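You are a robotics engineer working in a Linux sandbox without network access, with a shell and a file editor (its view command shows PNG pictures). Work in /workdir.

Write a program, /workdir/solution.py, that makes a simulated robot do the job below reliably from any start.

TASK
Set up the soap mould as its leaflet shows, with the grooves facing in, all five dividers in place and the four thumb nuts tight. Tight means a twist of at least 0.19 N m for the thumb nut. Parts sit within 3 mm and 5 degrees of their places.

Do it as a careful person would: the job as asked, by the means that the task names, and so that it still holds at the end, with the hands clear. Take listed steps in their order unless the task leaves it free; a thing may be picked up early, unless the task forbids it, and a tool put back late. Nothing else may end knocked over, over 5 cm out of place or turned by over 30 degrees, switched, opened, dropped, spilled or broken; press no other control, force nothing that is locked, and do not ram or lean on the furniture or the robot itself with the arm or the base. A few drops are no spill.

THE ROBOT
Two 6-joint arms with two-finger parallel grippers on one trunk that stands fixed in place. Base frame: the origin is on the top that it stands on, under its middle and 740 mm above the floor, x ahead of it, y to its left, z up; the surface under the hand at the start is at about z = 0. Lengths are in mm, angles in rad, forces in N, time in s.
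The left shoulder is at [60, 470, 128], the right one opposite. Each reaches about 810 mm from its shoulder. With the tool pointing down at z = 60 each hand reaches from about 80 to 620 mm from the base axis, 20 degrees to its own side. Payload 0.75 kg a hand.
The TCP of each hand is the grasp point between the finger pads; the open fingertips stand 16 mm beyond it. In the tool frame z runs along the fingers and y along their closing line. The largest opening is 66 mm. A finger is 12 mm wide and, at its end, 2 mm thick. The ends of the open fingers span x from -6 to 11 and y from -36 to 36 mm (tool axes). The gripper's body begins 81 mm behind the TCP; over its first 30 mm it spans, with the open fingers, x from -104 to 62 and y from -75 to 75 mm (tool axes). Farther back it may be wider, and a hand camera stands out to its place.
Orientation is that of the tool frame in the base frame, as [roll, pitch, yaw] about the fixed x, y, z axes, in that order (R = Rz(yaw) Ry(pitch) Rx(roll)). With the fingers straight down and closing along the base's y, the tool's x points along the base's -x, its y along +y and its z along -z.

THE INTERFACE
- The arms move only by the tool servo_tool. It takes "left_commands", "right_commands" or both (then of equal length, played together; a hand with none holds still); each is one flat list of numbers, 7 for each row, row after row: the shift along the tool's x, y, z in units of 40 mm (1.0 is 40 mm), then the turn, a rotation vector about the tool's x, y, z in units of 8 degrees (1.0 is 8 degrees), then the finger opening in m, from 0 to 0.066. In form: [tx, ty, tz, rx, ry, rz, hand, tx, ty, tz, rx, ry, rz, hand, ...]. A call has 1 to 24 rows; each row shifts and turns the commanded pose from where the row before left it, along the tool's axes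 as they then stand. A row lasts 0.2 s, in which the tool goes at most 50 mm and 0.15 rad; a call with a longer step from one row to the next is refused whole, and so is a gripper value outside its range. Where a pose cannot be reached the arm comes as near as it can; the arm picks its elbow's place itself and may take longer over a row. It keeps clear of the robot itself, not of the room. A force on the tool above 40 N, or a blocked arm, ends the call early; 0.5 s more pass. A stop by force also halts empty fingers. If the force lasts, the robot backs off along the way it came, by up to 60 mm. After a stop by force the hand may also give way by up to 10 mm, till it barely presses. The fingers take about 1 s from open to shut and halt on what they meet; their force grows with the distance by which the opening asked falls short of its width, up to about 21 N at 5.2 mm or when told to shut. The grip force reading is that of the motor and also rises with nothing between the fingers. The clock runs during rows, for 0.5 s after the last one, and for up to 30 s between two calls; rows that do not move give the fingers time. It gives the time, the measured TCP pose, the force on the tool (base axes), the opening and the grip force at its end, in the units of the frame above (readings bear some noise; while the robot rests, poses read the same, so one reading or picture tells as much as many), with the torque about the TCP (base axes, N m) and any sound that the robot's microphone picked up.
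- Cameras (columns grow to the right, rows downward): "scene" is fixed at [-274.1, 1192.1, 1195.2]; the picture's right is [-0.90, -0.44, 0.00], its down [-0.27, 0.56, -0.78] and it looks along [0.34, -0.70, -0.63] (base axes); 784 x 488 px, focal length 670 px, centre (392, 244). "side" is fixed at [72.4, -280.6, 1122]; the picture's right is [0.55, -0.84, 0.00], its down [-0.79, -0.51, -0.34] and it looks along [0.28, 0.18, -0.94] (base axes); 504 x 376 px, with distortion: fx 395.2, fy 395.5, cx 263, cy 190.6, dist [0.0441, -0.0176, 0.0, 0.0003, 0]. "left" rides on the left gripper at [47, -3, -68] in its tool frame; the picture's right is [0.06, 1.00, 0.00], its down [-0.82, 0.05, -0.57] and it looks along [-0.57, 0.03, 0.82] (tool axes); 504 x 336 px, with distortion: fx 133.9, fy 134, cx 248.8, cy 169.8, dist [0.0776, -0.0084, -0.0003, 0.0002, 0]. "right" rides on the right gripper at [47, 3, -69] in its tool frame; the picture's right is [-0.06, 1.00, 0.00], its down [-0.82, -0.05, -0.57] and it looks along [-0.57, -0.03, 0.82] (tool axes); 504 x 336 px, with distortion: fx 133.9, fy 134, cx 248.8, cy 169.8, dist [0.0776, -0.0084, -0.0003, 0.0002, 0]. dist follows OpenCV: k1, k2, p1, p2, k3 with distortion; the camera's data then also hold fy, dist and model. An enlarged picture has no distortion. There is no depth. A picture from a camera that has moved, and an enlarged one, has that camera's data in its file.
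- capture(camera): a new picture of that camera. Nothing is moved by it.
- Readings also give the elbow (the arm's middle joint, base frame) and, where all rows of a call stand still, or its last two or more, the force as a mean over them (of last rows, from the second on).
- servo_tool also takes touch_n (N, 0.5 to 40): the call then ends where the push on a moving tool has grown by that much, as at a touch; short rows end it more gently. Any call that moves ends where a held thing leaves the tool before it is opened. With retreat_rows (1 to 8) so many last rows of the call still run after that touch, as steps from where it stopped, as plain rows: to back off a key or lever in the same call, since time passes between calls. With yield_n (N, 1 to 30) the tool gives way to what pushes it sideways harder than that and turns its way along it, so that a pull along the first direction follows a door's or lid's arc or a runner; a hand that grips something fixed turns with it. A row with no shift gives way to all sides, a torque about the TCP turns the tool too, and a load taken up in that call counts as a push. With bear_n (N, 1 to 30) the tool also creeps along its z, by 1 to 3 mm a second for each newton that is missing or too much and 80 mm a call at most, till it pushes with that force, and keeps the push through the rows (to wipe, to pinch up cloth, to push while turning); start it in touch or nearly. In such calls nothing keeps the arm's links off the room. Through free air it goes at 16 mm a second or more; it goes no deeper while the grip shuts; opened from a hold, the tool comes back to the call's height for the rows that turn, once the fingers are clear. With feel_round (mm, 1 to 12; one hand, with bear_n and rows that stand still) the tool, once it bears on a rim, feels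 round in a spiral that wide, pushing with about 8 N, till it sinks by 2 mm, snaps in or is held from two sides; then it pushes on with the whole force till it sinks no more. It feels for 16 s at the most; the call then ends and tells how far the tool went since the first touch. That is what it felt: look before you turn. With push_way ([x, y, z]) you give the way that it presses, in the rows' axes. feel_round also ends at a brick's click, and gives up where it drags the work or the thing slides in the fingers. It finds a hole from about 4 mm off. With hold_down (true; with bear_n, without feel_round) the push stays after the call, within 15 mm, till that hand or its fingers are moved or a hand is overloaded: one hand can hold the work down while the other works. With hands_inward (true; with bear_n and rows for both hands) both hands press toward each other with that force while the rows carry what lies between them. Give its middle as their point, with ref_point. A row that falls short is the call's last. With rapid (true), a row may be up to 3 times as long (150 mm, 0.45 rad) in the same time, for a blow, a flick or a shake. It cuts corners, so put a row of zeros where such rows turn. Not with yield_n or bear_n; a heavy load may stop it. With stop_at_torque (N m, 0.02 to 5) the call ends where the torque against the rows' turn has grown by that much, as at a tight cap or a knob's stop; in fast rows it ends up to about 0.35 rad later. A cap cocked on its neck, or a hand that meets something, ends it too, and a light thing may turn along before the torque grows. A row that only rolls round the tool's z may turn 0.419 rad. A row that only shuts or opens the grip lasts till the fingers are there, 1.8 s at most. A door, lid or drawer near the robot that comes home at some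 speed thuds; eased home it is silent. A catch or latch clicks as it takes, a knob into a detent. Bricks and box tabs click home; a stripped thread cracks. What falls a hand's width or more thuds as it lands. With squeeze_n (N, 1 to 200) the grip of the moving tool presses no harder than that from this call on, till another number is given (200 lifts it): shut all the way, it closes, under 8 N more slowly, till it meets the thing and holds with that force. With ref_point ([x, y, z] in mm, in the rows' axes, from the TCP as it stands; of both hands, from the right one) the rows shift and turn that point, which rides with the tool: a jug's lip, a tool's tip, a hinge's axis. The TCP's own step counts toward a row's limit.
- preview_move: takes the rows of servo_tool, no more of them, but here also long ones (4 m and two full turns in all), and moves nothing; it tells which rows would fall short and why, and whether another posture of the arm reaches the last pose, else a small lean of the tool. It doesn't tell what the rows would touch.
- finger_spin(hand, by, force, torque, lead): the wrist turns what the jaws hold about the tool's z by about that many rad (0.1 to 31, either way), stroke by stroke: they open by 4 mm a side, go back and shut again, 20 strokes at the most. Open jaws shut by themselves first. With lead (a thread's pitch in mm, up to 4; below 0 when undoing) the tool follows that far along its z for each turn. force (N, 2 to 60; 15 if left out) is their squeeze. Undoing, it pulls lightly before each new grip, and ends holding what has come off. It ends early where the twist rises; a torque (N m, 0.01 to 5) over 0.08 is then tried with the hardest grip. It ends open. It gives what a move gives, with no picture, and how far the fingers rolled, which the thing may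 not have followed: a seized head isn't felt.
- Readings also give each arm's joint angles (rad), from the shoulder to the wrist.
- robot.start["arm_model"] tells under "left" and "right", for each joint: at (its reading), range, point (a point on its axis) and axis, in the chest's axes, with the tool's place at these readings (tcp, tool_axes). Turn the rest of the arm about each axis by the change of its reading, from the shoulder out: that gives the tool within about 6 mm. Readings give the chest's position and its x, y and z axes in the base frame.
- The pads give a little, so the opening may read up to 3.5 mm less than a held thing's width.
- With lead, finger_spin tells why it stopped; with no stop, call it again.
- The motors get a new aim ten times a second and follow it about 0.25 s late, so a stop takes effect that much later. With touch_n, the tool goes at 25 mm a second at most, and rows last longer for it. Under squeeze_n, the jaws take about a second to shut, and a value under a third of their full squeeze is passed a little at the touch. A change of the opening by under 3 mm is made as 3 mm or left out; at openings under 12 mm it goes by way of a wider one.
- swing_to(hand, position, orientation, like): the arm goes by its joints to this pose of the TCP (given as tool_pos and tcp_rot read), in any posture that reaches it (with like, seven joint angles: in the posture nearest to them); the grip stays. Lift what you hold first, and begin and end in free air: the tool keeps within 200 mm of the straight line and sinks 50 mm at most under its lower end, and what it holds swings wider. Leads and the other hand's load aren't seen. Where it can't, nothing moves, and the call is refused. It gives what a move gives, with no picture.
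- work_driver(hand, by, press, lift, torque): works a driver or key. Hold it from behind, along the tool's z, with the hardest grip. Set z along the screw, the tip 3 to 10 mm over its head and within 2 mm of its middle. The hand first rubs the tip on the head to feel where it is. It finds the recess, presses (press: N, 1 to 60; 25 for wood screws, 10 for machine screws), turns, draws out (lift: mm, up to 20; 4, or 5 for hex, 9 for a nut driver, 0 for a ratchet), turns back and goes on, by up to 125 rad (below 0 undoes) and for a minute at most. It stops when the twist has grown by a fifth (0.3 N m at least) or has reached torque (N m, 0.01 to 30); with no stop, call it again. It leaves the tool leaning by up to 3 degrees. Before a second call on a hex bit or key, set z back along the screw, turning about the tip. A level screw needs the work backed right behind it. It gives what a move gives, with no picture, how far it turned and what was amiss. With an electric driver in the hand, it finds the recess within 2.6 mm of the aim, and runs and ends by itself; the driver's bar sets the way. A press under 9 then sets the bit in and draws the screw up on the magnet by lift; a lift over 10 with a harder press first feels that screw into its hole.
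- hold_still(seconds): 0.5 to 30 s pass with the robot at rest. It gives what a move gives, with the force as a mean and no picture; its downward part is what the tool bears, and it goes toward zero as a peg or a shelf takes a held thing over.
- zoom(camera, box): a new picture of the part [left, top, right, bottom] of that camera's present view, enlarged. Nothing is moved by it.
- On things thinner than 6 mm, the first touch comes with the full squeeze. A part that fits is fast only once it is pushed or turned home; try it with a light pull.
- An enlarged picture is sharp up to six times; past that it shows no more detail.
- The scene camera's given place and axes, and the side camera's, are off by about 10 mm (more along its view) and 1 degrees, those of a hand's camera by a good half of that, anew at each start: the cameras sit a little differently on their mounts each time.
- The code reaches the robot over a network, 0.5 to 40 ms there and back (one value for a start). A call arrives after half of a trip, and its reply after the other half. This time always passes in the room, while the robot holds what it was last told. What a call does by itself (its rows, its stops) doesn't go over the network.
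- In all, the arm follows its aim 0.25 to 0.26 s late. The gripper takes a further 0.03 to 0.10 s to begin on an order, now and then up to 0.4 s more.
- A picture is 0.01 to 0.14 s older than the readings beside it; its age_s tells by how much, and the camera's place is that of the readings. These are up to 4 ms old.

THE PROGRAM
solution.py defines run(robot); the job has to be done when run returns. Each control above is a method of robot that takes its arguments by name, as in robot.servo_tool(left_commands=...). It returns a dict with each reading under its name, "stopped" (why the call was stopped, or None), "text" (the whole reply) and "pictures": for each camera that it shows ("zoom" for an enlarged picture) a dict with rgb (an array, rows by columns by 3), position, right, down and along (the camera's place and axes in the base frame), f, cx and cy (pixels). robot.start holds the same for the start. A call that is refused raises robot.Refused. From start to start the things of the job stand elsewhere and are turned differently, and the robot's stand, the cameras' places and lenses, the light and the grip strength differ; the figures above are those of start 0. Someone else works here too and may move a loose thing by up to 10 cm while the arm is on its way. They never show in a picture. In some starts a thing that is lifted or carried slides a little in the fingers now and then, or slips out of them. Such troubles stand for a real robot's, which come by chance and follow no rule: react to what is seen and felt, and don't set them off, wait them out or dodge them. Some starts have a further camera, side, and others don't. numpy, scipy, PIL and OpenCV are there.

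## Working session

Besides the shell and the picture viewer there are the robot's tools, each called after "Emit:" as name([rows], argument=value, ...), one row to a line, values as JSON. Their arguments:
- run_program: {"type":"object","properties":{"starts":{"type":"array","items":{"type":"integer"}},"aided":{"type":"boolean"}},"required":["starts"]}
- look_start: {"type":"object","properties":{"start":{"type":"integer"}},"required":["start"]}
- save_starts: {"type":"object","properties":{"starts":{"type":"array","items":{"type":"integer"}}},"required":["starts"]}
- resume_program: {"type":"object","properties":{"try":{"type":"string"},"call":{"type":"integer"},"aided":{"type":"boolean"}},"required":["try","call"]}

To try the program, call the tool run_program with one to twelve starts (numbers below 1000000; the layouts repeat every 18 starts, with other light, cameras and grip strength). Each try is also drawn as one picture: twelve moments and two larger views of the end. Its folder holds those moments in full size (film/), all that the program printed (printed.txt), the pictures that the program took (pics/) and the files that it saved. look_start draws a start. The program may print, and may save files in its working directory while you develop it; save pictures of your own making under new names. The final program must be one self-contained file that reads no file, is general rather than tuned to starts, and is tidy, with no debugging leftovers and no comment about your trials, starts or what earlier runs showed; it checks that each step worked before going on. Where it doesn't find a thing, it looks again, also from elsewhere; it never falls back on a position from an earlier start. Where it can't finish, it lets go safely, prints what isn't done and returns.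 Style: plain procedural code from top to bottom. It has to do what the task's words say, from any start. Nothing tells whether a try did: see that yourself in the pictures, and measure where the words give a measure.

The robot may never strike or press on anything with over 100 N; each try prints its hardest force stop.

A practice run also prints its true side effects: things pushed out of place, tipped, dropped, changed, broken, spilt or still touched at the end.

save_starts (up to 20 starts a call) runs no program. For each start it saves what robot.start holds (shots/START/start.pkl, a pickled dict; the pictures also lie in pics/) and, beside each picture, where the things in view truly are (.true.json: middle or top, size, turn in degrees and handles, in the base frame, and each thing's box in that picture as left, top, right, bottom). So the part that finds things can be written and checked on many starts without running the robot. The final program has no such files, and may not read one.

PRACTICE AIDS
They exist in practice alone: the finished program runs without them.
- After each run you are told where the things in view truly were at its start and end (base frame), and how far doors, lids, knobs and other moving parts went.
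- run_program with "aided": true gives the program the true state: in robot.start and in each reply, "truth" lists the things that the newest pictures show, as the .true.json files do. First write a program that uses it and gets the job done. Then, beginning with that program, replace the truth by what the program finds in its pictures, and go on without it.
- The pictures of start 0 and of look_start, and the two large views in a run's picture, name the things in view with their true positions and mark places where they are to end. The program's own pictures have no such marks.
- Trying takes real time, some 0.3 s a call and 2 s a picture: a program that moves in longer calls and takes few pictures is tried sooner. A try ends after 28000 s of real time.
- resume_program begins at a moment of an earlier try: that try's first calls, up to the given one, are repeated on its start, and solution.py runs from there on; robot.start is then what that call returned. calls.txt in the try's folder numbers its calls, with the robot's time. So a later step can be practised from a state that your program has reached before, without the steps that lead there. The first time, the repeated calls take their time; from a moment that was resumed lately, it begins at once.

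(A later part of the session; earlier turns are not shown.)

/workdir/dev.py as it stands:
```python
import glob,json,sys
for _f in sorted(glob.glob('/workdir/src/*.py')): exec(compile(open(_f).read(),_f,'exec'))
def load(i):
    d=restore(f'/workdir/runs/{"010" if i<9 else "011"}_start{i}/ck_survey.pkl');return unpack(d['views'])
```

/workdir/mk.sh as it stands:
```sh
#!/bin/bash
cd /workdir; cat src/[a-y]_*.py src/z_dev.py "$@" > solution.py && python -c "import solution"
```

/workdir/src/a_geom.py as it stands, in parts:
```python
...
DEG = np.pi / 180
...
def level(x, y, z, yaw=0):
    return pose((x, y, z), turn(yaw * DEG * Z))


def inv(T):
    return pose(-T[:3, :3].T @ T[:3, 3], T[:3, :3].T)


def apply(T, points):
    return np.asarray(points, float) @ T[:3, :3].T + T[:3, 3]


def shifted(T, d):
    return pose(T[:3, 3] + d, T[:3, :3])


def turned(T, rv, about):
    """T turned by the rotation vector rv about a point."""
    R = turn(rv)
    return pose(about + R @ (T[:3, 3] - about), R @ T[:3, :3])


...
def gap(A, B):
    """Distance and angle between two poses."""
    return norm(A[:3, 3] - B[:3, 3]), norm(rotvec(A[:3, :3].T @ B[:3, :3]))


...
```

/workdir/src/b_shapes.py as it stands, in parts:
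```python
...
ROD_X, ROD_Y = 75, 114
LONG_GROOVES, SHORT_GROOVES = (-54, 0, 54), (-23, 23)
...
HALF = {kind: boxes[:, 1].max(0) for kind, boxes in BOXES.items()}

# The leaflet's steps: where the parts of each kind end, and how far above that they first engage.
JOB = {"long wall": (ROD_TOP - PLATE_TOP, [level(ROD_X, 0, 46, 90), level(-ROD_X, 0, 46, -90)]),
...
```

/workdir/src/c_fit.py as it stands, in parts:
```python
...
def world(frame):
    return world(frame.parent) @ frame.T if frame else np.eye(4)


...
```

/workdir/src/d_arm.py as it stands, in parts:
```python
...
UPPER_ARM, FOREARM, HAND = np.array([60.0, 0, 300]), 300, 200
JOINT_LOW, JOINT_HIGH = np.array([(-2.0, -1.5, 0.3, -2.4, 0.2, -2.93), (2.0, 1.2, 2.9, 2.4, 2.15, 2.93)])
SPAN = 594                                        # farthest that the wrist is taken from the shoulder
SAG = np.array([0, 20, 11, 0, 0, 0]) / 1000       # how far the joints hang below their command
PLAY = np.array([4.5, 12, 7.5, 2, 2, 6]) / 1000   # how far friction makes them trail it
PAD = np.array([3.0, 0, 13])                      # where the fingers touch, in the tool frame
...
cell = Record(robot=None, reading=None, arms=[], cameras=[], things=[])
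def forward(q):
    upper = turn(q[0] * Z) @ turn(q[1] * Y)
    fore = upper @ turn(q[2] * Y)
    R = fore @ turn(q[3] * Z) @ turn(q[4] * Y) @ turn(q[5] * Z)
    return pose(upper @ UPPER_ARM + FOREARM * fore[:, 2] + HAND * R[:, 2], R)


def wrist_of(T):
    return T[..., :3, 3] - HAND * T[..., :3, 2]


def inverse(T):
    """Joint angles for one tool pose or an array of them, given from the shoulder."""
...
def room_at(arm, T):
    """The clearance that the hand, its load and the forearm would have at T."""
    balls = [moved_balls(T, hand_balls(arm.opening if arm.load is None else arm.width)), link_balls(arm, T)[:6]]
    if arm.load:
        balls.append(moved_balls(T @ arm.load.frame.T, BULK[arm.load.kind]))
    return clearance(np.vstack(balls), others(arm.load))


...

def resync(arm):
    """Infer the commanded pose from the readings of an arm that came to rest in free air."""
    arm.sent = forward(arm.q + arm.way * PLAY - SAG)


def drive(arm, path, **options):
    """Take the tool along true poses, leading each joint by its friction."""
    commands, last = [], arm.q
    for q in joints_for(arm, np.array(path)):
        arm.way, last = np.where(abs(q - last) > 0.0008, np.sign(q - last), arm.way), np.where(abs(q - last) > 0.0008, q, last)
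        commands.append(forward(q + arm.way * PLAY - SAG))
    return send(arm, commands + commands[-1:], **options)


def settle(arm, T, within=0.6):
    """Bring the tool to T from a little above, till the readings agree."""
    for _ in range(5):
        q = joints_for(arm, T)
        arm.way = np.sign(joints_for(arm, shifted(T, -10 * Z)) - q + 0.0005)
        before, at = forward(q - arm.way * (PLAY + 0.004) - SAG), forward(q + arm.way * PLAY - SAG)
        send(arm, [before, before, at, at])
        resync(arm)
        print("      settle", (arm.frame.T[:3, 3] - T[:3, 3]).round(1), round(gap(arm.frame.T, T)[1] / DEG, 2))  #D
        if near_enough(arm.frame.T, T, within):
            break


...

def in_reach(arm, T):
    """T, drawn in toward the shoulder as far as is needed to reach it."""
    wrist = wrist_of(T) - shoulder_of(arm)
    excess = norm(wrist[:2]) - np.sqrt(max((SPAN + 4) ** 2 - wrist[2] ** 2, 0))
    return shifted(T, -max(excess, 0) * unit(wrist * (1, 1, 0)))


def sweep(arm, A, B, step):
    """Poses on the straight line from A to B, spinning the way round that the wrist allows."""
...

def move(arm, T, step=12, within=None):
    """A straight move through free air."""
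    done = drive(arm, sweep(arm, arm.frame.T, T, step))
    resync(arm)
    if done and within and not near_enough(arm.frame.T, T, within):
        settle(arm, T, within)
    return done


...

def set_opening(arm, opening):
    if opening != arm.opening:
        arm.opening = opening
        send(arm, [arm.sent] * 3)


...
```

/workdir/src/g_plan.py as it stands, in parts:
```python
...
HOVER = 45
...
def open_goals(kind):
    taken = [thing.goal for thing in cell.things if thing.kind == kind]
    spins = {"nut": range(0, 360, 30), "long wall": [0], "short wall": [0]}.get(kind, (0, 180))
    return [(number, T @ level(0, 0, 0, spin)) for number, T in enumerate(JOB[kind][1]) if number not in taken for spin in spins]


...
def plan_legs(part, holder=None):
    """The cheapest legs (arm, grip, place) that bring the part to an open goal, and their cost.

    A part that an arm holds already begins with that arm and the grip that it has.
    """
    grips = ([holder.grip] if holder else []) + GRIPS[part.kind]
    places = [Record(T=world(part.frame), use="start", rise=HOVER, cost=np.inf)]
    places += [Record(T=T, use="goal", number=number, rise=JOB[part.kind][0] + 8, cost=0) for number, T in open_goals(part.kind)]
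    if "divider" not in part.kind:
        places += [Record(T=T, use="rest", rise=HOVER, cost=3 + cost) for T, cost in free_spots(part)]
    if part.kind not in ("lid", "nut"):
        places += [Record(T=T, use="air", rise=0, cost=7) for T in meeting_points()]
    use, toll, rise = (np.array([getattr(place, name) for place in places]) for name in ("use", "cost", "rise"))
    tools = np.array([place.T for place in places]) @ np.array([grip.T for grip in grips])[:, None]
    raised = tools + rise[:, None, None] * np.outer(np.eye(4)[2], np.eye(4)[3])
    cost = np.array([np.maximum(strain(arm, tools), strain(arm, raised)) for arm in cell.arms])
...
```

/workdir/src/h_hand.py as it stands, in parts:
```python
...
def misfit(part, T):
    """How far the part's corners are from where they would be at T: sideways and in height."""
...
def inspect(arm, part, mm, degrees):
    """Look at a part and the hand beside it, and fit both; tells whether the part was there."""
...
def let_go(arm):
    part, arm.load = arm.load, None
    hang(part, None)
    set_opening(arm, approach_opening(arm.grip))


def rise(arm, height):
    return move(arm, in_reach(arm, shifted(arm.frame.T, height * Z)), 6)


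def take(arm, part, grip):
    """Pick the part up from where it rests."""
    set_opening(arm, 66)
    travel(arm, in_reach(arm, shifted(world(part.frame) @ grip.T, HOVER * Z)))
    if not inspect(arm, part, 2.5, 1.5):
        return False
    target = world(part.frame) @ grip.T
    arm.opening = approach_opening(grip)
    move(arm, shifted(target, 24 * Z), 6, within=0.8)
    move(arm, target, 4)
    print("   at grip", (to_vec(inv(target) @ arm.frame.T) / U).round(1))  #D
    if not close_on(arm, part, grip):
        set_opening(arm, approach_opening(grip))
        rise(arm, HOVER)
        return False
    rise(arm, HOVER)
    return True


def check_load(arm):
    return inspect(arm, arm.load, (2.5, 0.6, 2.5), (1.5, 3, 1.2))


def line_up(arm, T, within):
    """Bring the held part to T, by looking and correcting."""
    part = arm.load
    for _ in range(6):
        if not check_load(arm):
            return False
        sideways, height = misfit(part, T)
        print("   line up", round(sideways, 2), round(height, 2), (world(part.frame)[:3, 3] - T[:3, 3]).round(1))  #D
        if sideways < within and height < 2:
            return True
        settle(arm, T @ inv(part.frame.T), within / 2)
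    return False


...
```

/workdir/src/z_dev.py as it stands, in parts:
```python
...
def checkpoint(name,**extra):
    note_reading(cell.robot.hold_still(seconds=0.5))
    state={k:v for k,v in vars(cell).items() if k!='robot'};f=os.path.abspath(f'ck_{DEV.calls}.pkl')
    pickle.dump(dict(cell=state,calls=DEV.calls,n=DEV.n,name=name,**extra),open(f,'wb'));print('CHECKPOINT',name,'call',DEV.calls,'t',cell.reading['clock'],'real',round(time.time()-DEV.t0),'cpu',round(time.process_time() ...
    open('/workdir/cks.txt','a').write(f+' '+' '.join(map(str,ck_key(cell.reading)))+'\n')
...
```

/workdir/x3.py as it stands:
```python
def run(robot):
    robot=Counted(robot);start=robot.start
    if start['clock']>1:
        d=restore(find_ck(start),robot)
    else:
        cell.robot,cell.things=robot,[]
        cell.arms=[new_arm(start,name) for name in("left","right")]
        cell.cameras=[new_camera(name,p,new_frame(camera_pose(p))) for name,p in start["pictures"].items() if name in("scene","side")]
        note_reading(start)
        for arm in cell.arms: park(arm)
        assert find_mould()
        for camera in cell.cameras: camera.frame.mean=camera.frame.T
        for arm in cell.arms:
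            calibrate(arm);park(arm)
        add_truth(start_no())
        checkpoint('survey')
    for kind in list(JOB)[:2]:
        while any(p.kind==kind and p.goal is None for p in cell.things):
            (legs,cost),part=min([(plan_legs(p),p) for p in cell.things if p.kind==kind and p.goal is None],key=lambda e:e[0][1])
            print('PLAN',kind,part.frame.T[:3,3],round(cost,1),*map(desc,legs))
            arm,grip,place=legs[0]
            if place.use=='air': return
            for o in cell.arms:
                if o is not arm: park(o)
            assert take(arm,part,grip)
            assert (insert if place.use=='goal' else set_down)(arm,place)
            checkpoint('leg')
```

```bash
cd /workdir; cat > v/j1.py <<'E'
exec(open('/workdir/dev.py').read())
np.set_printoptions(precision=1)
L=pickle.load(open(sys.argv[1],'rb'))
ref=None;prev=None
for tag,c,q,j,f,t in L:
    if tag.endswith('init'): ref=c;qref=q;continue
    print(f"{tag:10s}",' '.join(f"{v:5.1f}" for v in (c-ref)[[0,1,2]]*1000),'|',' '.join(f"{v:5.1f}" for v in (q-qref)*1000),'|',(forward(q)-forward(qref))[:3,3])
E
python v/j1.py runs/013_start1/log.pkl | awk 'NR<=77 || NR>133'; cat runs/013_start1/log.txt
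```

```text
farup        0.5   0.5   0.5 |   0.0   1.6  -1.7   0.2   2.9   0.0 | [-0.2 -0.1 -0.4]
farup        1.0   1.0   1.0 |   1.1   0.7   3.2   0.2  -1.2   0.4 | [-0.8 -0.  -1.4]
farup        1.5   1.5   1.5 |   1.0   4.2   0.0   0.2   2.4   2.3 | [-0.8  0.  -2.4]
farup        2.0   2.0   2.0 |   1.2   4.0   1.1   0.2   1.5   2.3 | [-0.9  0.  -2.6]
farup        2.5   2.5   2.5 |   0.2   6.6   1.0   2.6   6.1   0.4 | [-1.4 -0.7 -4.1]
farup        3.0   3.0   3.0 |   0.8   7.8   0.4   1.1   7.0   1.3 | [-1.5 -0.7 -4.6]
farup        3.5   3.5   3.5 |   0.5   6.9   2.6   2.6   4.3   0.3 | [-1.5 -0.6 -4.7]
farup        4.0   4.0   4.0 |   2.0   8.7   2.7   1.1   7.5   3.9 | [-2.4 -0.8 -5.9]
farup        4.5   4.5   4.5 |   3.3  10.6   2.2   2.8   7.5   2.6 | [-3.2 -0.1 -6.7]
farup        5.0   5.0   5.0 |   3.6  10.7   2.6   2.8   6.9   2.8 | [-3.3  0.  -6.9]
farup        5.5   5.5   5.5 |   4.3  11.3   2.7   2.7   6.2   3.4 | [-3.5  0.3 -7.2]
farup        6.0   6.0   6.0 |   4.1  11.3   6.3   3.2   9.4   4.6 | [-4.4 -0.8 -8.5]
farup        6.5   6.5   6.5 |   6.2  13.0   3.2   1.5  12.0   7.3 | [-5.  -0.2 -8.5]
farup        7.0   7.0   7.0 |   5.8  12.7   4.3   2.9   9.7   6.4 | [-4.9  0.  -8.6]
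farup        7.5   7.5   7.5 |   6.9  12.6   6.7   1.3   5.9   7.6 | [-5.   0.3 -9.3]
farup        8.0   8.0   8.0 |   6.7  11.7  11.1   2.1   9.7   6.7 | [ -6.1  -1.  -10.3]
farup        8.5   8.5   8.5 |   7.9  14.3   6.4   2.7  13.5   8.1 | [ -6.6  -0.3 -10.3]
farup        9.0   9.0   9.0 |   8.3  14.8   5.9   1.9  12.8   8.7 | [ -6.5  -0.1 -10.4]
farup        9.5   9.5   9.5 |   8.1  13.9  10.6   3.1   7.1   9.4 | [ -6.5  -0.  -11.3]
farup       10.0  10.0  10.0 |   9.5  17.7   7.9   3.2  16.5  10.9 | [ -8.   -0.5 -12.7]
fardown      9.5   9.0   9.2 |   9.8  17.2   9.1   3.2  15.8  11.1 | [ -8.2  -0.5 -12.8]
fardown      9.0   8.0   8.4 |  10.2  17.7   8.9   6.9  11.9  12.3 | [ -8.4   0.7 -12.8]
fardown      8.5   7.0   7.6 |  10.2  17.8   9.2   7.6  10.7  12.0 | [ -8.4   0.9 -12.9]
fardown      8.0   6.0   6.8 |  10.2  17.8   9.2   7.6  10.7  12.0 | [ -8.4   0.9 -12.9]
fardown      7.5   5.0   6.0 |  10.2  17.8   9.4   6.9  11.3  12.1 | [ -8.4   0.7 -13. ]
fardown      7.0   4.0   5.2 |  10.5  17.3  10.1   5.9  13.0  10.8 | [ -8.7   0.3 -13. ]
fardown      6.5   3.0   4.4 |  10.1  17.4   8.2   8.1   8.6  10.8 | [ -8.    1.4 -12.3]
fardown      6.0   2.0   3.6 |   9.9  17.3   8.8   5.9   6.5  10.2 | [ -7.4   1.3 -12.4]
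fardown      5.5   1.0   2.8 |   9.7  17.5   8.2   6.2   9.8  10.1 | [ -7.7   0.9 -12.4]
fardown      5.0  -0.0   2.0 |  10.1  17.5  -0.1   5.1  16.1  10.1 | [-7.4  1.4 -9.9]
fardown      4.5  -1.0   1.2 |   9.8  17.1   5.2   1.5   0.3   9.7 | [ -5.4   2.3 -11.1]
fardown      4.0  -2.0   0.4 |   9.2  16.5   6.1   6.2   3.8   8.9 | [ -6.4   2.  -11. ]
fardown      3.5  -3.0  -0.4 |  10.3  17.1   4.2   1.3   9.1  10.6 | [ -6.6   1.3 -11. ]
fardown      3.0  -4.0  -1.2 |  10.3  18.1   0.6   2.0   4.5  10.7 | [ -5.6   2.7 -10.2]
fardown      2.5  -5.0  -2.0 |   9.5  16.7   2.9   3.5   2.1   9.4 | [ -5.5   2.6 -10.1]
fardown      2.0  -6.0  -2.8 |   9.8  18.2  -0.2   2.3   8.0  10.3 | [ -5.8   2.2 -10.1]
fardown      1.5  -7.0  -3.6 |   8.8  16.4   0.5   2.4   9.3   9.5 | [-5.6  1.6 -9.4]
fardown      1.0  -8.0  -4.4 |   7.4  15.8   1.5   3.8   4.8   7.6 | [-4.7  1.8 -9.2]
fardown      0.5  -9.0  -5.2 |   7.3  16.7  -2.1   2.3   9.0   8.3 | [-4.5  1.6 -8.7]
fardown      0.0 -10.0  -6.0 |   6.7  15.7  -1.0  -1.8  -0.9   6.8 | [-2.5  2.2 -8.3]
fardown     -0.5 -11.0  -6.8 |   6.4  15.5  -1.4  -0.2   0.9   6.2 | [-2.8  2.1 -8.1]
fardown     -1.0 -12.0  -7.6 |   5.7  15.0  -5.9  -0.3   6.0   6.3 | [-2.5  1.9 -6.5]
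fardown     -1.5 -13.0  -8.4 |   5.8  15.6 -10.2  -0.5   9.7   7.0 | [-2.4  2.1 -5.5]
fardown     -2.0 -14.0  -9.2 |   5.8  15.4 -10.2   0.3  -1.2   4.7 | [-1.1  3.8 -5. ]
fardown     -2.5 -15.0 -10.0 |   4.6  15.4 -10.5  -1.1  -2.0   3.9 | [-0.2  3.4 -4.9]
fardown     -3.0 -16.0 -10.8 |   4.1  13.9  -8.9  -0.7   0.8   3.4 | [-0.6  2.6 -4.7]
fardown     -3.5 -17.0 -11.6 |   3.2  13.6  -9.1  -0.6   1.4   2.6 | [-0.3  2.3 -4.5]
fardown     -4.0 -18.0 -12.4 |   3.0  13.9 -10.2  -7.0   2.3   3.3 | [ 0.8  1.5 -4.5]
fardown     -4.5 -19.0 -13.2 |   2.8  14.4 -14.5  -7.2   6.0   3.7 | [ 1.   1.6 -3.5]
fardown     -5.0 -20.0 -14.0 |   2.7  13.5 -13.3  -7.6   0.1   3.7 | [ 1.7  2.2 -3.2]
fardown     -5.5 -21.0 -14.8 |   2.6  13.7 -14.6  -7.6   1.2   3.7 | [ 1.8  2.2 -2.9]
fardown     -6.0 -22.0 -15.6 |   1.2  12.2 -14.6  -7.4  -1.0   0.5 | [ 2.7  2.1 -2. ]
fardown     -6.5 -23.0 -16.4 |   0.8  11.4 -18.2  -6.2   1.9   0.5 | [ 2.8  2.3 -0.4]
fardown     -7.0 -24.0 -17.2 |   0.8   8.9 -17.0  -6.9  -2.6   0.9 | [3.3 2.7 0.7]
fardown     -7.5 -25.0 -18.0 |   0.4   8.9 -19.3  -8.1  -1.2  -0.7 | [3.8 2.6 1.4]
fardown     -8.0 -26.0 -18.8 |  -1.5   9.1 -19.3  -6.5  -0.1  -1.1 | [4.3 2.  1.3]
farrep       0.0   0.0   0.0 |  -4.0   5.4  -3.7  -1.1  -1.2  -5.8 | [ 2.6 -0.6 -1.7]
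farrep       0.0   0.0   0.0 |  -0.2   5.0  -4.4  -5.3  -1.1  -1.8 | [ 1.6  0.2 -1.4]
farrep       0.0   0.0   0.0 |  -2.2  10.4 -12.1  -3.1   3.1  -5.9 | [ 2.7  0.5 -1.9]
farrep       0.0   0.0   0.0 |   0.0  10.1  -7.8  -4.3   0.7  -2.1 | [ 1.6  0.7 -3.1]
farrep       0.0   0.0   0.0 |  -0.4   8.9  -9.7  -4.3   1.2   4.7 | [ 2.   0.8 -1.8]
farrep       0.0   0.0   0.0 |  -1.7  11.4  -9.0  -2.8   7.0   0.7 | [ 1.5 -0.4 -3.6]
farslow      0.0   0.0   0.0 |   0.1   6.2   0.9  -6.4  -3.3   2.6 | [ 1.2 -0.4 -3.8]
farslow      0.0   0.0   0.0 |  -1.3   4.6   0.7  -4.3  -2.3  -1.9 | [ 1.4 -0.7 -2.8]
farslow      0.0   0.0   0.0 |  -1.8   6.1  -0.9  -3.6   3.6  -3.5 | [ 1.  -1.4 -3.3]
farslow      0.0   0.0   0.0 |  -1.4   6.2  -1.5  -4.2   4.8   5.0 | [ 0.8 -1.4 -3.2]
farslow      0.0   0.0   0.0 |   1.2   2.7   2.4  -6.4   1.4   4.1 | [-0.1 -1.  -2.5]
farslow      0.0   0.0   0.0 |   0.5   3.7   3.5  -6.5   0.5   1.1 | [ 0.2 -1.3 -3.4]
fardither    0.0   0.0   0.0 |   5.8  15.5   5.8  -7.7   4.6   6.7 | [ -2.9  -0.8 -10.8]
fardither    0.0   0.0   0.0 |   5.5  15.9  -1.4  -3.1   7.4   6.1 | [-2.8  0.5 -8.6]
fardither    0.0   0.0   0.0 |   5.2  15.2   2.5  -4.3   5.8   5.6 | [-2.8 -0.2 -9.5]
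fardither    0.0   0.0   0.0 |   5.4  15.4   3.8  -6.8   8.7   6.3 | [ -3.1  -1.1 -10.2]
fardither    0.0   0.0   0.0 |   5.4  14.9   5.3  -3.9   7.5   5.4 | [ -3.6  -0.8 -10.3]
fardither    0.0   0.0   0.0 |   6.0  15.1   0.9  -6.7  12.1   5.4 | [-3.4 -0.9 -9.2]
farhold      0.0   0.0   0.0 |   5.7  14.6   2.2  -3.1   5.1   6.0 | [-3.1  0.3 -9. ]
farhold      0.0   0.0   0.0 |   5.5  14.5   2.0  -3.1   5.4   5.7 | [-3.   0.2 -8.9]
farhold      0.0   0.0   0.0 |   5.5  14.5   1.8  -3.1   5.7   5.8 | [-3.   0.2 -8.8]
nearrep      0.0   0.0   0.0 |   1.4   3.1   1.6   2.0   4.4   3.7 | [-1.6 -0.5 -1.7]
nearrep      0.0   0.0   0.0 |   0.7   2.2   0.1   1.4   2.6   1.3 | [-0.8 -0.1 -0.9]
nearrep      0.0   0.0   0.0 |   4.2  -0.3   1.8   0.4   1.3   5.1 | [-1.9  0.5 -0.4]
nearrep      0.0   0.0   0.0 |   3.2   0.4  -1.6  -0.9   5.6   4.4 | [-1.3  0.2  0.3]
nearrep      0.0   0.0   0.0 |   3.4  -1.5   2.1  -0.9   3.7   4.7 | [-1.8 -0.3  0. ]
nearrep      0.0   0.0   0.0 |   3.4  -0.9   0.3   0.4   3.5   3.2 | [-1.6  0.3  0.3]
nearslow     0.0   0.0   0.0 |   2.6  -1.8   2.6   4.6   0.1   2.1 | [-2.   0.6  0. ]
nearslow     0.0   0.0   0.0 |   4.2   2.1  -0.5   0.0   3.5   7.2 | [-1.7  0.6 -0.7]
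nearslow     0.0   0.0   0.0 |   3.3   2.2   1.1   4.7   2.7   8.8 | [-2.3  0.7 -1.2]
nearslow     0.0   0.0   0.0 |   1.9  -0.0  -0.3   6.1   1.1   3.0 | [-1.6  1.1  0.1]
nearslow     0.0   0.0   0.0 |   1.5   1.5  -0.1   4.2   1.7   4.1 | [-1.3  0.6 -0.6]
nearslow     0.0   0.0   0.0 |   2.1   1.1   4.1   4.1   2.9   5.7 | [-2.4 -0.4 -1.6]
neardither   0.0   0.0   0.0 |   5.4  10.9   9.6   7.4   0.1   7.9 | [-4.7 -0.2 -7.1]
neardither   0.0   0.0   0.0 |   7.6  10.5   8.5   5.1   6.2  10.7 | [-5.6 -0.6 -6.6]
neardither   0.0   0.0   0.0 |   7.7  12.2   7.1   5.2   5.9  13.9 | [-5.4 -0.2 -6.9]
neardither   0.0   0.0   0.0 |   6.8  14.5   3.9   5.0   6.8   7.9 | [-4.6  0.1 -6.9]
neardither   0.0   0.0   0.0 |   7.9  12.6   5.5   2.8   6.7  12.8 | [-4.9 -0.2 -6.6]
neardither   0.0   0.0   0.0 |   8.7  14.7   3.1   7.1   5.0  14.3 | [-5.2  1.3 -6.8]
nearhold     0.0   0.0   0.0 |   9.1  14.1   3.3   5.5   4.3  15.2 | [-5.   1.3 -6.6]
nearhold     0.0   0.0   0.0 |   8.8  13.9   3.2   5.5   4.5  14.9 | [-4.9  1.2 -6.5]
nearhold     0.0   0.0   0.0 |   8.0  12.4   4.5   6.7   3.0  13.7 | [-4.9  1.1 -6.3]
[ 0.89  0.57  1.06  0.17  1.31 -0.7 ] 550.5015793026231
[ 0.9   0.21  1.66 -0.    1.27  0.9 ] 450.81549440985276
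```

```bash
cd /workdir; cat > v/j2.py <<'E'
exec(open('/workdir/dev.py').read())
np.set_printoptions(precision=1)
L=pickle.load(open(sys.argv[1],'rb'))
for tag,c,q,j,f,t in L[79:140]:
    if tag.endswith('init'): ref=c;qref=q;jref=j;continue
    print(f"{tag:9s}",' '.join(f"{v:5.1f}" for v in (c-ref)[[0,1,2]]*1000),'|',' '.join(f"{v:5.1f}" for v in (q-qref)*1000),'|',' '.join(f"{v:3.0f}" for v in (j-jref)*1000),'|',(forward(q)-forward(qref))[:3,3],f)
E
python v/j2.py runs/013_start1/log.pkl; head -c 1500 runs/013_start1/calls.txt
```

```text
nearup      0.5   0.5   0.5 |  -0.1   1.4  -1.7   0.4   3.1  -0.3 |   0   0   0   0   0   0   2 | [-0.1 -0.1 -0.1] [1.0, 0.2, 2.0]
nearup      1.0   1.0   1.0 |   1.3   2.4   2.6   6.1   7.1   2.3 |   1   1   0   3   7   6   2 | [-2.7 -0.7 -1.7] [-1.1, -2.3, 1.0]
nearup      1.5   1.5   1.5 |   1.4   1.9   4.4   3.8   5.4   3.1 |   1   1   0   3   4   6   4 | [-2.5 -1.1 -2. ] [-1.0, -4.0, 0.8]
nearup      2.0   2.0   2.0 |   1.4   2.0   4.6   3.7   5.1   1.1 |   1   1   0   3   4   6   4 | [-2.5 -1.1 -2.1] [2.2, 0.2, 2.0]
nearup      2.5   2.5   2.5 |   1.5   3.1   5.9   4.2   5.5   3.1 |   1   3   0   7   4   4   4 | [-2.9 -1.4 -2.9] [2.6, 2.6, 2.7]
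nearup      3.0   3.0   3.0 |   1.9   3.6   6.6   7.1   4.0   2.5 |   1   3   0   7   7   4   4 | [-3.4 -0.9 -3.3] [0.3, -2.6, 3.6]
nearup      3.5   3.5   3.5 |   2.4   5.2   6.5   7.1   7.5   5.0 |   1   5   0   7   7   6   6 | [-4.  -1.3 -3.9] [-1.5, -2.2, 0.5]
nearup      4.0   4.0   4.0 |   2.8   4.9   7.3   9.4   7.4   3.7 |   3   5   0   7   7   7   7 | [-4.6 -1.1 -4. ] [0.5, -1.5, 0.6]
nearup      4.5   4.5   4.5 |   3.0   4.8   7.7   9.4   7.0   3.9 |   3   5   0   7   7   7   7 | [-4.7 -1.1 -4.1] [1.5, -0.6, 1.5]
nearup      5.0   5.0   5.0 |   3.6   5.1  11.6   8.1   4.5   5.9 |   5   5   0  12   7   4   7 | [-5.1 -1.6 -5.3] [3.4, 1.9, 3.0]
nearup      5.5   5.5   5.5 |   5.5   6.0  11.5   7.7  10.8   7.7 |   7   7   0  12   7  11   9 | [-6.4 -2.2 -5.6] [-2.8, -4.4, 0.0]
nearup      6.0   6.0   6.0 |   5.8   6.6  11.1   8.7  12.7   7.7 |   7   7   0  12   7  11  11 | [-6.8 -2.2 -5.7] [-0.9, -3.9, 0.4]
nearup      6.5   6.5   6.5 |   6.3   6.9  10.6   8.7  12.8   8.2 |   8   7   0  12   7  11  11 | [-6.9 -2.  -5.7] [-0.4, -2.4, 0.9]
nearup      7.0   7.0   7.0 |   8.4   6.9  11.0   7.2  11.3  10.8 |   8   7   0  12   7  11  13 | [-7.2 -1.5 -5.8] [2.0, 0.2, 2.7]
nearup      7.5   7.5   7.5 |   8.4   6.8  12.2  12.5  11.6   8.1 |  10   7   0  12  11  11  13 | [-8.3 -1.2 -6.1] [-1.6, -1.6, 1.3]
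nearup      8.0   8.0   8.0 |   8.4   6.9  12.4  12.5  11.3   8.1 |  10   7   0  12  11  11  13 | [-8.3 -1.2 -6.2] [-0.4, -1.4, 1.4]
nearup      8.5   8.5   8.5 |   8.4   7.0  12.6  12.5  11.0   8.1 |  10   7   0  12  11  11  13 | [-8.3 -1.2 -6.3] [-0.1, 0.4, 2.5]
nearup      9.0   9.0   9.0 |   8.6   7.4  12.5  12.5  10.8   8.3 |  10   7   0  12  11  11  13 | [-8.3 -1.1 -6.4] [0.9, 0.5, 3.4]
nearup      9.5   9.5   9.5 |   9.4   7.5  15.2  11.3   9.6   9.4 |  10   7   0  15  11   9  13 | [-8.7 -1.5 -7.2] [1.3, 0.8, 1.6]
nearup     10.0  10.0  10.0 |  11.5   8.9  14.4  10.9  16.1  12.5 |  12   8   0  15  11  14  14 | [-10.   -1.9  -7.5] [1.3, 1.1, 2.7]
neardown    9.5   9.0   9.2 |  11.5   9.0  14.6  10.9  15.8  12.5 |  12   8   0  15  11  14  14 | [-10.   -1.9  -7.6] [-0.9, -1.7, 1.5]
neardown    9.0   8.0   8.4 |  11.7   8.4  15.5  11.0  15.5  12.7 |  12   8   0  15  11  14  14 | [-10.2  -2.   -7.6] [-1.1, -2.5, 0.9]
neardown    8.5   7.0   7.6 |  11.8   9.1  14.6  11.8  16.4  12.5 |  12   8   0  15  12  14  14 | [-10.3  -1.8  -7.6] [-1.9, -2.7, -0.5]
neardown    8.0   6.0   6.8 |  11.8   9.1  14.6  11.8  16.4  12.5 |  12   8   0  15  12  14  14 | [-10.3  -1.8  -7.6] [-2.0, -3.2, -0.4]
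neardown    7.5   5.0   6.0 |  11.6   9.1  14.0  12.7  12.5  12.2 |  12   8   0  15  12  11  14 | [-9.8 -1.  -7.5] [0.0, 1.1, 0.9]
neardown    7.0   4.0   5.2 |  11.5   8.9  14.3  12.7  12.4  12.0 |  12   8   0  15  12  13  14 | [-9.8 -1.1 -7.5] [-2.3, -3.7, -1.8]
neardown    6.5   3.0   4.4 |  11.6   9.0  13.8  12.7  12.8  12.2 |  12   8   0  13  12  13  14 | [-9.8 -1.  -7.4] [-2.3, -3.1, -1.9]
neardown    6.0   2.0   3.6 |  12.0   8.4  12.6  11.4  16.2  12.9 |  12   8   0  12  12  16  14 | [-9.9 -1.3 -6.8] [-4.7, -6.4, -2.7]
neardown    5.5   1.0   2.8 |  11.7   9.3  10.7  10.4  10.2  13.1 |  12   8   0  12  11   7  14 | [-8.6 -0.1 -6.7] [2.0, 1.1, -0.4]
neardown    5.0   0.0   2.0 |  11.5   9.4  10.2  10.4  10.6  12.9 |  12   8   0  12  11   7  14 | [-8.5 -0.1 -6.6] [-0.8, 1.1, -0.3]
neardown    4.5  -1.0   1.2 |  11.8   8.7  11.0   9.8  11.4  13.3 |  12   8   0  12  11   9  14 | [-8.7 -0.4 -6.5] [-1.3, -0.3, -3.8]
neardown    4.0  -2.0   0.4 |  10.8   9.1  10.1  11.4  13.1  11.8 |  12   8   0  12  11  11  14 | [-8.7 -0.5 -6.4] [-1.7, -2.7, -3.3]
neardown    3.5  -3.0  -0.4 |  11.5   8.0  11.2   8.7   9.8  12.4 |  12   8   0  12   9   9  14 | [-8.3 -0.4 -6.3] [-1.7, -0.8, -2.4]
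neardown    3.0  -4.0  -1.2 |  11.4   8.3  10.4   8.7  10.3  12.4 |  12   8   0  10   9   9  14 | [-8.2 -0.3 -6.2] [-1.4, -0.8, -2.9]
neardown    2.5  -5.0  -2.0 |  12.2   8.3   7.9   8.7  12.8  13.1 |  12   8   0   8   9  13  14 | [-8.3  0.1 -5.5] [-2.9, -3.3, -4.1]
neardown    2.0  -6.0  -2.8 |  11.9   8.0   7.6   7.9  12.8  13.1 |  12   7   0   8   7  13  14 | [-8.   0.  -5.3] [-2.3, -1.9, -2.3]
neardown    1.5  -7.0  -3.6 |  10.8   8.5   6.0   4.6   6.4  12.2 |  12   7   0   7   4   6  14 | [-6.1  0.7 -5.1] [2.9, 4.4, -1.1]
neardown    1.0  -8.0  -4.4 |  10.6   8.6   5.6   4.5   6.8  12.0 |  12   7   0   7   4   6  14 | [-6.   0.7 -5. ] [0.7, 1.4, -3.2]
neardown    0.5  -9.0  -5.2 |  10.7   7.9   5.8   4.5   7.2  12.0 |  12   7   0   7   4   6  14 | [-6.1  0.6 -4.8] [0.5, 1.3, -3.6]
neardown    0.0 -10.0  -6.0 |  10.7   6.5   6.1   4.6   8.4  12.1 |  12   7   0   5   4   7  14 | [-6.3  0.4 -4.3] [-2.1, -1.1, -5.3]
neardown   -0.5 -11.0  -6.8 |  10.0   6.1   4.3   5.7   2.5  11.2 |  10   5   0   5   4   0  13 | [-5.2  1.7 -3.7] [3.0, 5.4, -2.2]
neardown   -1.0 -12.0  -7.6 |   9.1   4.8   6.6   4.0   0.4  10.8 |   8   5   0   5   6   0  11 | [-4.8  1.1 -3.8] [1.4, 4.2, -3.4]
neardown   -1.5 -13.0  -8.4 |   8.9   5.2   5.4   4.4   4.0  10.4 |   8   5   0   5   6   2  11 | [-5.   0.8 -3.6] [-0.7, 1.3, -4.6]
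neardown   -2.0 -14.0  -9.2 |   7.8   5.3   4.6   1.8   2.9   8.2 |   8   5   0   5   0   2  11 | [-4.   0.6 -3.4] [1.0, 2.4, -4.8]
neardown   -2.5 -15.0 -10.0 |   7.6   5.7   3.3   1.8   3.8   8.0 |   8   5   0   3   0   2  11 | [-3.8  0.7 -3.2] [1.4, 2.4, -3.9]
neardown   -3.0 -16.0 -10.8 |   7.1   2.2   2.9   2.3   0.5   7.4 |   7   1   0   1   2   0   9 | [-3.2  1.3 -1.7] [1.8, 3.7, -4.0]
neardown   -3.5 -17.0 -11.6 |   6.6   1.6   2.7   3.0   0.5   6.7 |   7   1   0   1   2   0   9 | [-3.1  1.3 -1.4] [0.7, 3.0, -3.5]
neardown   -4.0 -18.0 -12.4 |   6.2   1.1  -1.1   3.0   4.8   6.2 |   7   1   0  -2   2   4   9 | [-2.8  1.4 -0.1] [-1.7, -0.4, -4.6]
neardown   -4.5 -19.0 -13.2 |   6.5   1.3  -2.2  -0.8   5.3   5.5 |   7   1   0  -2  -1   4   9 | [-2.2  1.2  0.1] [0.7, 2.4, -4.7]
neardown   -5.0 -20.0 -14.0 |   5.2  -1.1  -1.9  -0.3   0.3   5.3 |   7  -2   0  -2  -1  -1   7 | [-1.3  1.7  1. ] [1.0, 2.8, -3.7]
neardown   -5.5 -21.0 -14.8 |   4.9  -1.4  -2.2   0.3   0.1   3.8 |   5  -2   0  -2  -1  -1   7 | [-1.2  1.8  1.2] [-0.1, 0.8, -3.8]
neardown   -6.0 -22.0 -15.6 |   2.3  -1.6  -3.7   0.3   1.7   3.1 |   3  -2   0  -4   0   0   6 | [-0.3  1.2  1.7] [-1.1, -0.9, -4.5]
neardown   -6.5 -23.0 -16.4 |   2.5  -2.0  -3.8  -4.5  -0.1   2.8 |   3  -2   0  -4  -5   0   6 | [0.6 1.  1.9] [0.4, 1.0, -3.2]
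neardown   -7.0 -24.0 -17.2 |   2.2  -4.2  -4.9  -2.4  -4.1   2.7 |   3  -6   0  -4  -3  -5   4 | [1.1 2.1 3.1] [0.1, 2.8, -4.4]
neardown   -7.5 -25.0 -18.0 |   2.1  -5.1  -4.4  -2.4  -3.8   2.6 |   3  -6   0  -4  -3  -5   4 | [1.  1.9 3.3] [-1.4, 0.4, -4.9]
neardown   -8.0 -26.0 -18.8 |   2.0  -5.1  -9.2  -2.4   1.1   2.4 |   3  -6   0  -9  -3   0   4 | [1.3 2.2 4.7] [-2.0, -0.7, -4.4]
nearrep     0.0   0.0   0.0 |   1.4   3.1   1.6   2.0   4.4   3.7 |   1   1   0   3   2   2   4 | [-1.6 -0.5 -1.7] [-1.7, -3.5, 1.1]
nearrep     0.0   0.0   0.0 |   0.7   2.2   0.1   1.4   2.6   1.3 |   1   1   0   1   0   0   4 | [-0.8 -0.1 -0.9] [1.3, 0.6, 3.2]
nearrep     0.0   0.0   0.0 |   4.2  -0.3   1.8   0.4   1.3   5.1 |   5  -2   0   3   0  -1   7 | [-1.9  0.5 -0.4] [1.0, 1.6, 3.5]
1 3.3 s servo_tool
2 4.2 s servo_tool
3 5.0 s servo_tool
4 5.7 s servo_tool
5 6.5 s servo_tool
6 7.2 s servo_tool
7 8.0 s servo_tool
8 8.7 s servo_tool
9 9.5 s servo_tool
10 10.2 s servo_tool
11 11.0 s servo_tool
12 11.7 s servo_tool
13 12.5 s servo_tool
14 13.2 s servo_tool
15 14.1 s servo_tool
16 14.8 s servo_tool
17 15.6 s servo_tool
18 16.3 s servo_tool
19 17.1 s servo_tool
20 17.8 s servo_tool
21 18.6 s servo_tool
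22 19.3 s servo_tool
23 20.1 s servo_tool
24 20.8 s servo_tool
25 21.6 s servo_tool
26 22.3 s servo_tool
27 23.1 s servo_tool
28 23.8 s servo_tool
29 24.7 s servo_tool
30 25.4 s servo_tool
31 26.2 s servo_tool
32 26.9 s servo_tool
33 27.7 s servo_tool
34 28.4 s servo_tool
35 29.2 s servo_tool
36 29.9 s servo_tool
37 30.7 s servo_tool
38 31.4 s servo_tool
39 32.2 s servo_tool
40 32.9 s servo_tool
41 33.7 s servo_tool
42 34.4 s servo_tool
43 35.2 s servo_tool
44 35.9 s servo_tool
45 36.7 s servo_tool
46 37.4 s servo_tool
47 38.2 s servo_tool
48 38.9 s servo_tool
49 39.7 s servo_tool
50 40.4 s servo_tool
51 41.2 s servo_tool
52 41.9 s servo_tool
53 42.7 s servo_tool
54 43.4 s servo_tool
55 44.2 s servo_tool
56 44.9 s servo_tool
57 45.7 s servo_tool
58 46.4 s servo_tool
59 47.8 s servo_tool
60 49.1 s servo_tool
61 50.5 s servo_tool
62 51.8 s servo_tool
63 53.2 s servo_tool
64 54.5 s servo_tool
65 56.7 s servo_tool
66 58.8 s servo_tool
67 61.0 s servo_tool
68 63.1 s servo_tool
69 65.3 s servo_tool
70 67.4 s servo_tool
71 70.4 s servo_tool
72 73.3 s servo_tool
73 76.
```

```bash
cd /workdir; ls runs/012_start1/pics | tail -12; python - <<'E'
import cv2
im=cv2.imread('/workdir/runs/012_start1/o/033.jpg');print(im.shape)
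E
```

```text
252_zoom.json
252_zoom.png
255_zoom.json
255_zoom.png
256_zoom.json
256_zoom.png
257_zoom.json
257_zoom.png
258_zoom.json
258_zoom.png
259_zoom.json
259_zoom.png
(926, 1860, 3)
```

View /workdir/runs/012_start1/o/033.jpg

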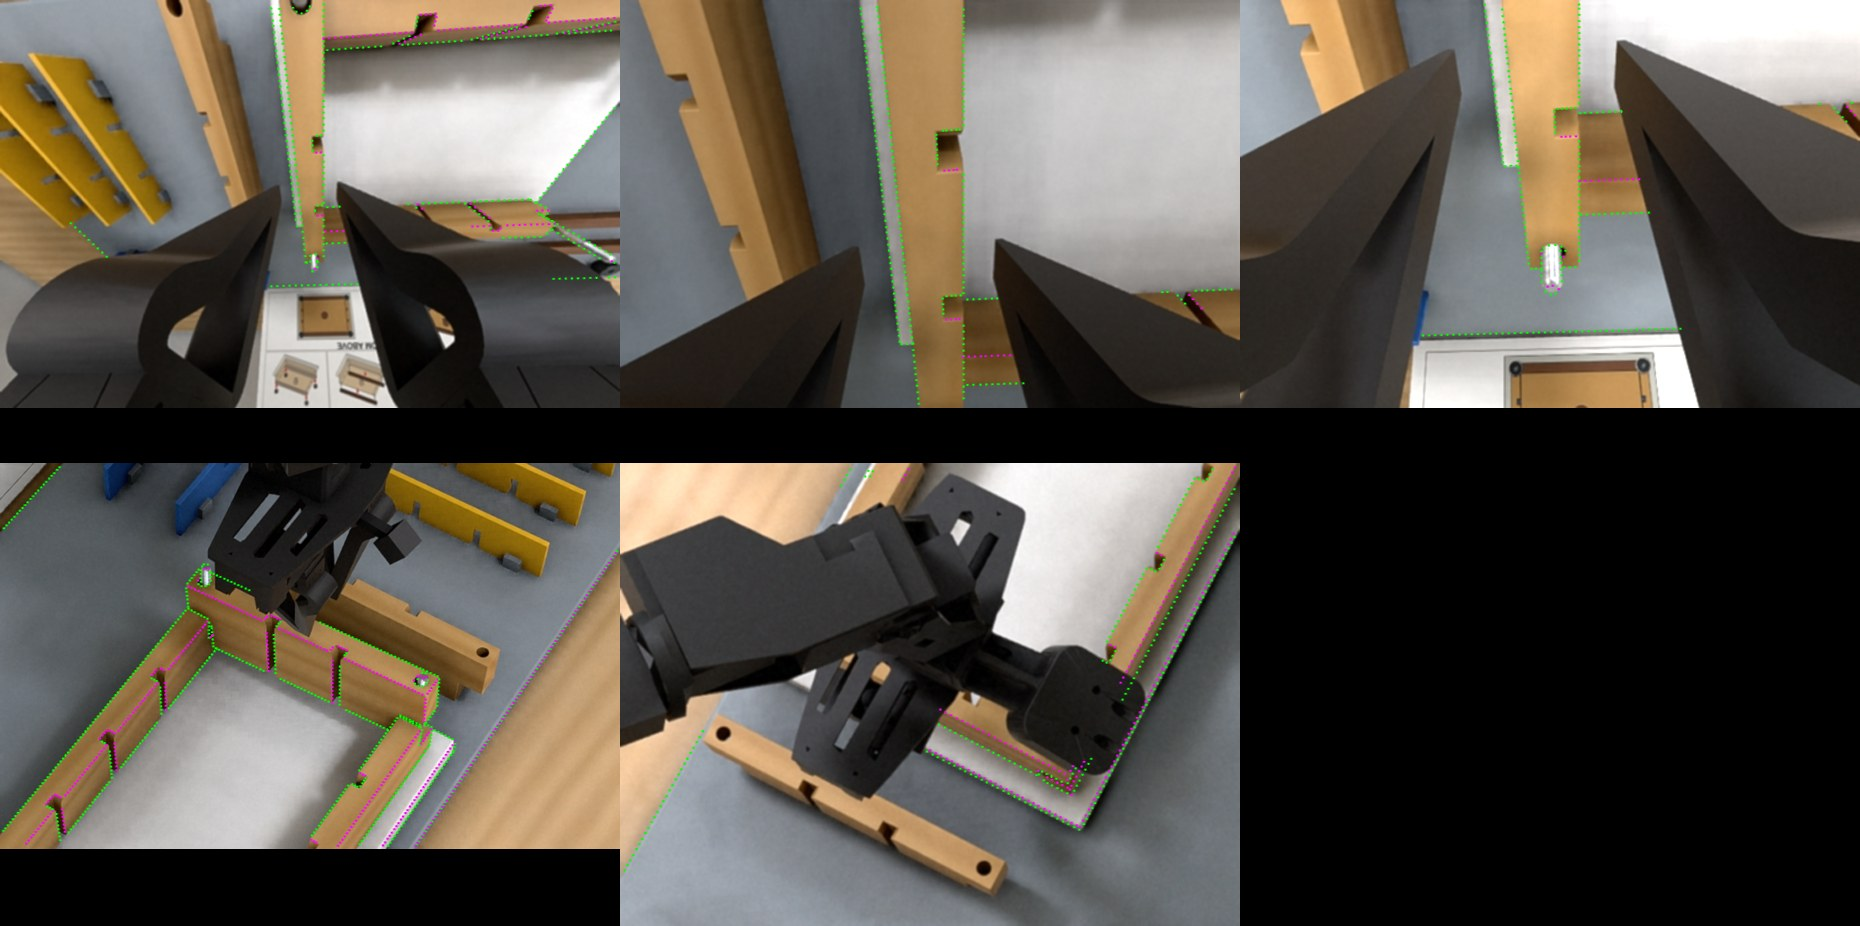

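```bash
cd /workdir; python - <<'E'
p='src/d_arm.py';s=open(p).read()
s=s.replace("PLAY = np.array([4.5, 12, 7.5, 2, 2, 6]) / 1000 ","PLAY = np.array([4, 12, 4.5, 2.5, 1, 5]) / 1000 ")
a=s.index('def resync');b=s.index('def drive')
s=s[:a]+'''def resync(arm, trust=(0.8, 0.8, 0.7, 0.6, 0.6, 0.7)):
    """Infer the commanded pose from the readings of an arm that came to rest in free air."""
    inferred = arm.q + arm.way * PLAY - SAG
    doubt = np.clip((inverse(arm.sent) - inferred) * (1 - np.array(trust)), -0.002, 0.002)
    arm.sent = forward(inferred + doubt)


'''+s[b:]
a=s.index('def settle');b=s.index('def in_reach')
s=s[:a]+s[b:]
a=s.index('def move(');b=s.index('def set_opening')
s=s[:a]+'''def move(arm, T, step=12):
    """A straight move through free air."""
    done = drive(arm, sweep(arm, arm.frame.T, T, step))
    resync(arm)
    print("      move", (arm.frame.T[:3, 3] - T[:3, 3]).round(1), round(gap(arm.frame.T, T)[1] / DEG, 2))  #D
    return done


def travel(arm, T):
    """Go up, across as low as the things allow, and down to T."""
    A = arm.frame.T
    for height in max(A[2, 3], T[2, 3]) + np.arange(0, 200, 10):
        up, over = (shifted(P, (height - P[2, 3]) * Z) for P in (A, T))
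        across = [in_reach(arm, P) for P in [up] + sweep(arm, up, over, 26)]
        if all(room_at(arm, P) > 16 for P in across):
            break
    path = sweep(arm, A, up, 16) + across[1:] + [over] + sweep(arm, over, T, 12)
    done = drive(arm, [in_reach(arm, P) for P in path])
    resync(arm)
    print("      travel", (arm.frame.T[:3, 3] - T[:3, 3]).round(1), round(gap(arm.frame.T, T)[1] / DEG, 2))  #D
    return done


'''+s[b:]
s=s.replace("max((SPAN + 4) ** 2","max(SPAN ** 2").replace("SPAN = 594  ","SPAN = 603  ")
open(p,'w').write(s)

p='src/b_shapes.py';s=open(p).read()
a=s.index("# The leaflet's steps")
s=s[:a]+'''# The leaflet's steps, with the places where the parts of each kind end.
JOB = {"long wall": [level(ROD_X, 0, 46, 90), level(-ROD_X, 0, 46, -90)],
       "short wall": [level(0, ROD_Y, 51, 180), level(0, -ROD_Y, 51, 0)],
       "long divider": [level(x, 0, 42, 90) for x in SHORT_GROOVES],
       "short divider": [level(0, y, 42) for y in LONG_GROOVES],
       "lid": [level(0, 0, 81.5, 90)],
       "bar": [level(x, 0, 82, 90) for x in (ROD_X, -ROD_X)],
       "nut": [level(x, y, 96) for x in (ROD_X, -ROD_X) for y in (ROD_Y, -ROD_Y)]}
# The heights above its place at which a part can catch on a rod's tip or an edge.
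LEDGES = {"long wall": [76], "short wall": [56, 20], "long divider": [50], "short divider": [40, 31, 15],
          "lid": [10], "bar": [26], "nut": [14]}
'''
open(p,'w').write(s)
p='src/g_plan.py';s=open(p).read()
s=s.replace("JOB[kind][1]","JOB[kind]").replace("JOB[part.kind][0] + 8","LEDGES[part.kind][0] + 8")
open(p,'w').write(s)

p='src/h_hand.py';s=open(p).read()
s=s.replace('''    move(arm, shifted(target, 24 * Z), 6, within=0.8)
    move(arm, target, 4)
''','''    for height in (26, 16, 0):
        move(arm, shifted(target, height * Z), 5)
''')
a=s.index('def line_up')
s=s[:a]+'''def tool_for(arm, T, height):
    """The tool's pose that puts the held part so high above T."""
    return shifted(T, height * Z) @ inv(arm.load.frame.T)


def line_up(arm, T, height, within):
    """Bring the held part down to this height above T, by looking and correcting."""
    travel(arm, tool_for(arm, T, height + 14))
    for _ in range(4):
        if not check_load(arm):
            return False
        if world(arm.load.frame)[2, 3] < T[2, 3] + height + 6:
            sideways, upward = misfit(arm.load, shifted(T, height * Z))
            print("   line up", round(sideways, 2), round(upward, 2), (world(arm.load.frame)[:3, 3] - T[:3, 3]).round(1))  #D
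            if sideways < within:
                break
            move(arm, in_reach(arm, tool_for(arm, T, height + 12)), 5)
        for above in (6, 0):
            move(arm, in_reach(arm, tool_for(arm, T, height + above)), 3)
    return True


def lower(arm, T, height, step, circling=0):
    """Take the held part straight to this height above T, circling by the wrist so that it slips past edges."""
    start, path = world(arm.load.frame)[2, 3] - T[2, 3], []
    for k, z in enumerate(np.linspace(start, height, int(abs(start - height) / step) + 2)[1:]):
        P = tool_for(arm, T, z)
        swing = P[:3, :2] @ (np.cos(1.25 * k), np.sin(1.25 * k)) / HAND
        spin = P[:3, 2] * np.sin(0.77 * k) / 250
        path.append(turned(P, circling * (swing + spin), wrist_of(P)))
    drive(arm, path + [tool_for(arm, T, height)])
    print("   lower", round(height, 1), (world(arm.load.frame)[:3, 3] - T[:3, 3] - height * Z).round(1), cell.reading[arm.name + "_wrist_force"])  #D


def pass_ledge(arm, T, ledge, after):
    """Work the held part down past a ledge; tells whether both its ends went by."""
    for circling in (1.2, 2, 2.8, 2):
        if abs(world(arm.load.frame)[2, 3] - T[2, 3] - ledge - 3) > 3:
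            lower(arm, T, ledge + 3, 2.5, 0.5)
        lower(arm, T, after, 0.3, circling)
        if not check_load(arm):
            return False
        print("   ledge", ledge, circling, np.round(misfit(arm.load, shifted(T, after * Z)), 1), highest(arm.load, T))  #D
        if highest(arm.load, T) < ledge - 2.5:
            return True
    return False


def highest(part, T):
    """How high the part's highest end is above where it would be at T."""
    ends = np.array([(-1, 0, 0), (1, 0, 0)]) * HALF[part.kind]
    return (apply(world(part.frame), ends) - apply(T, ends))[:, 2].max()


def insert(arm, place):
    part, ledges = arm.load, LEDGES[arm.load.kind]
    if not line_up(arm, place.T, ledges[0] + 4, 1.3):
        return False
    checkpoint("entry")  #D
    if not all(pass_ledge(arm, place.T, ledge, ledge - 6) for ledge in ledges):
        return False
    lower(arm, place.T, -2, 1.5, 0.8)
    check_load(arm)
    print("   seated", np.round(misfit(part, place.T), 1))  #D
    let_go(arm)
    rise(arm, HOVER)
    inspect(arm, part, 2, 1.5)
    print("   left", np.round(misfit(part, place.T), 1), (world(part.frame)[:3, 3] - place.T[:3, 3]).round(1))  #D
    if max(misfit(part, place.T)) < 2.5:
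        part.goal = place.number
    return part.goal is not None


def set_down(arm, place):
    part = arm.load
    if not line_up(arm, place.T, 8, 4):
        return False
    lower(arm, place.T, -1.5, 2)
    let_go(arm)
    rise(arm, HOVER)
    return inspect(arm, part, 2, 1.5)
'''
open(p,'w').write(s)
E
sed -i 's/list(JOB)\[:2\]/list(JOB)[:6]/' x3.py; ./mk.sh x3.py
cat > lg.sh <<'E'
#!/bin/bash
# lg.sh RUN START [pattern-to-drop]
sed -n '/CHECKPOINT survey\|RESUME/,$p' /workdir/runs/$1_start$2*/log.txt | grep -vE "${3:-^      }" | cut -c1-${4:-200}
E
chmod +x lg.sh
```

```text
(no output)
```

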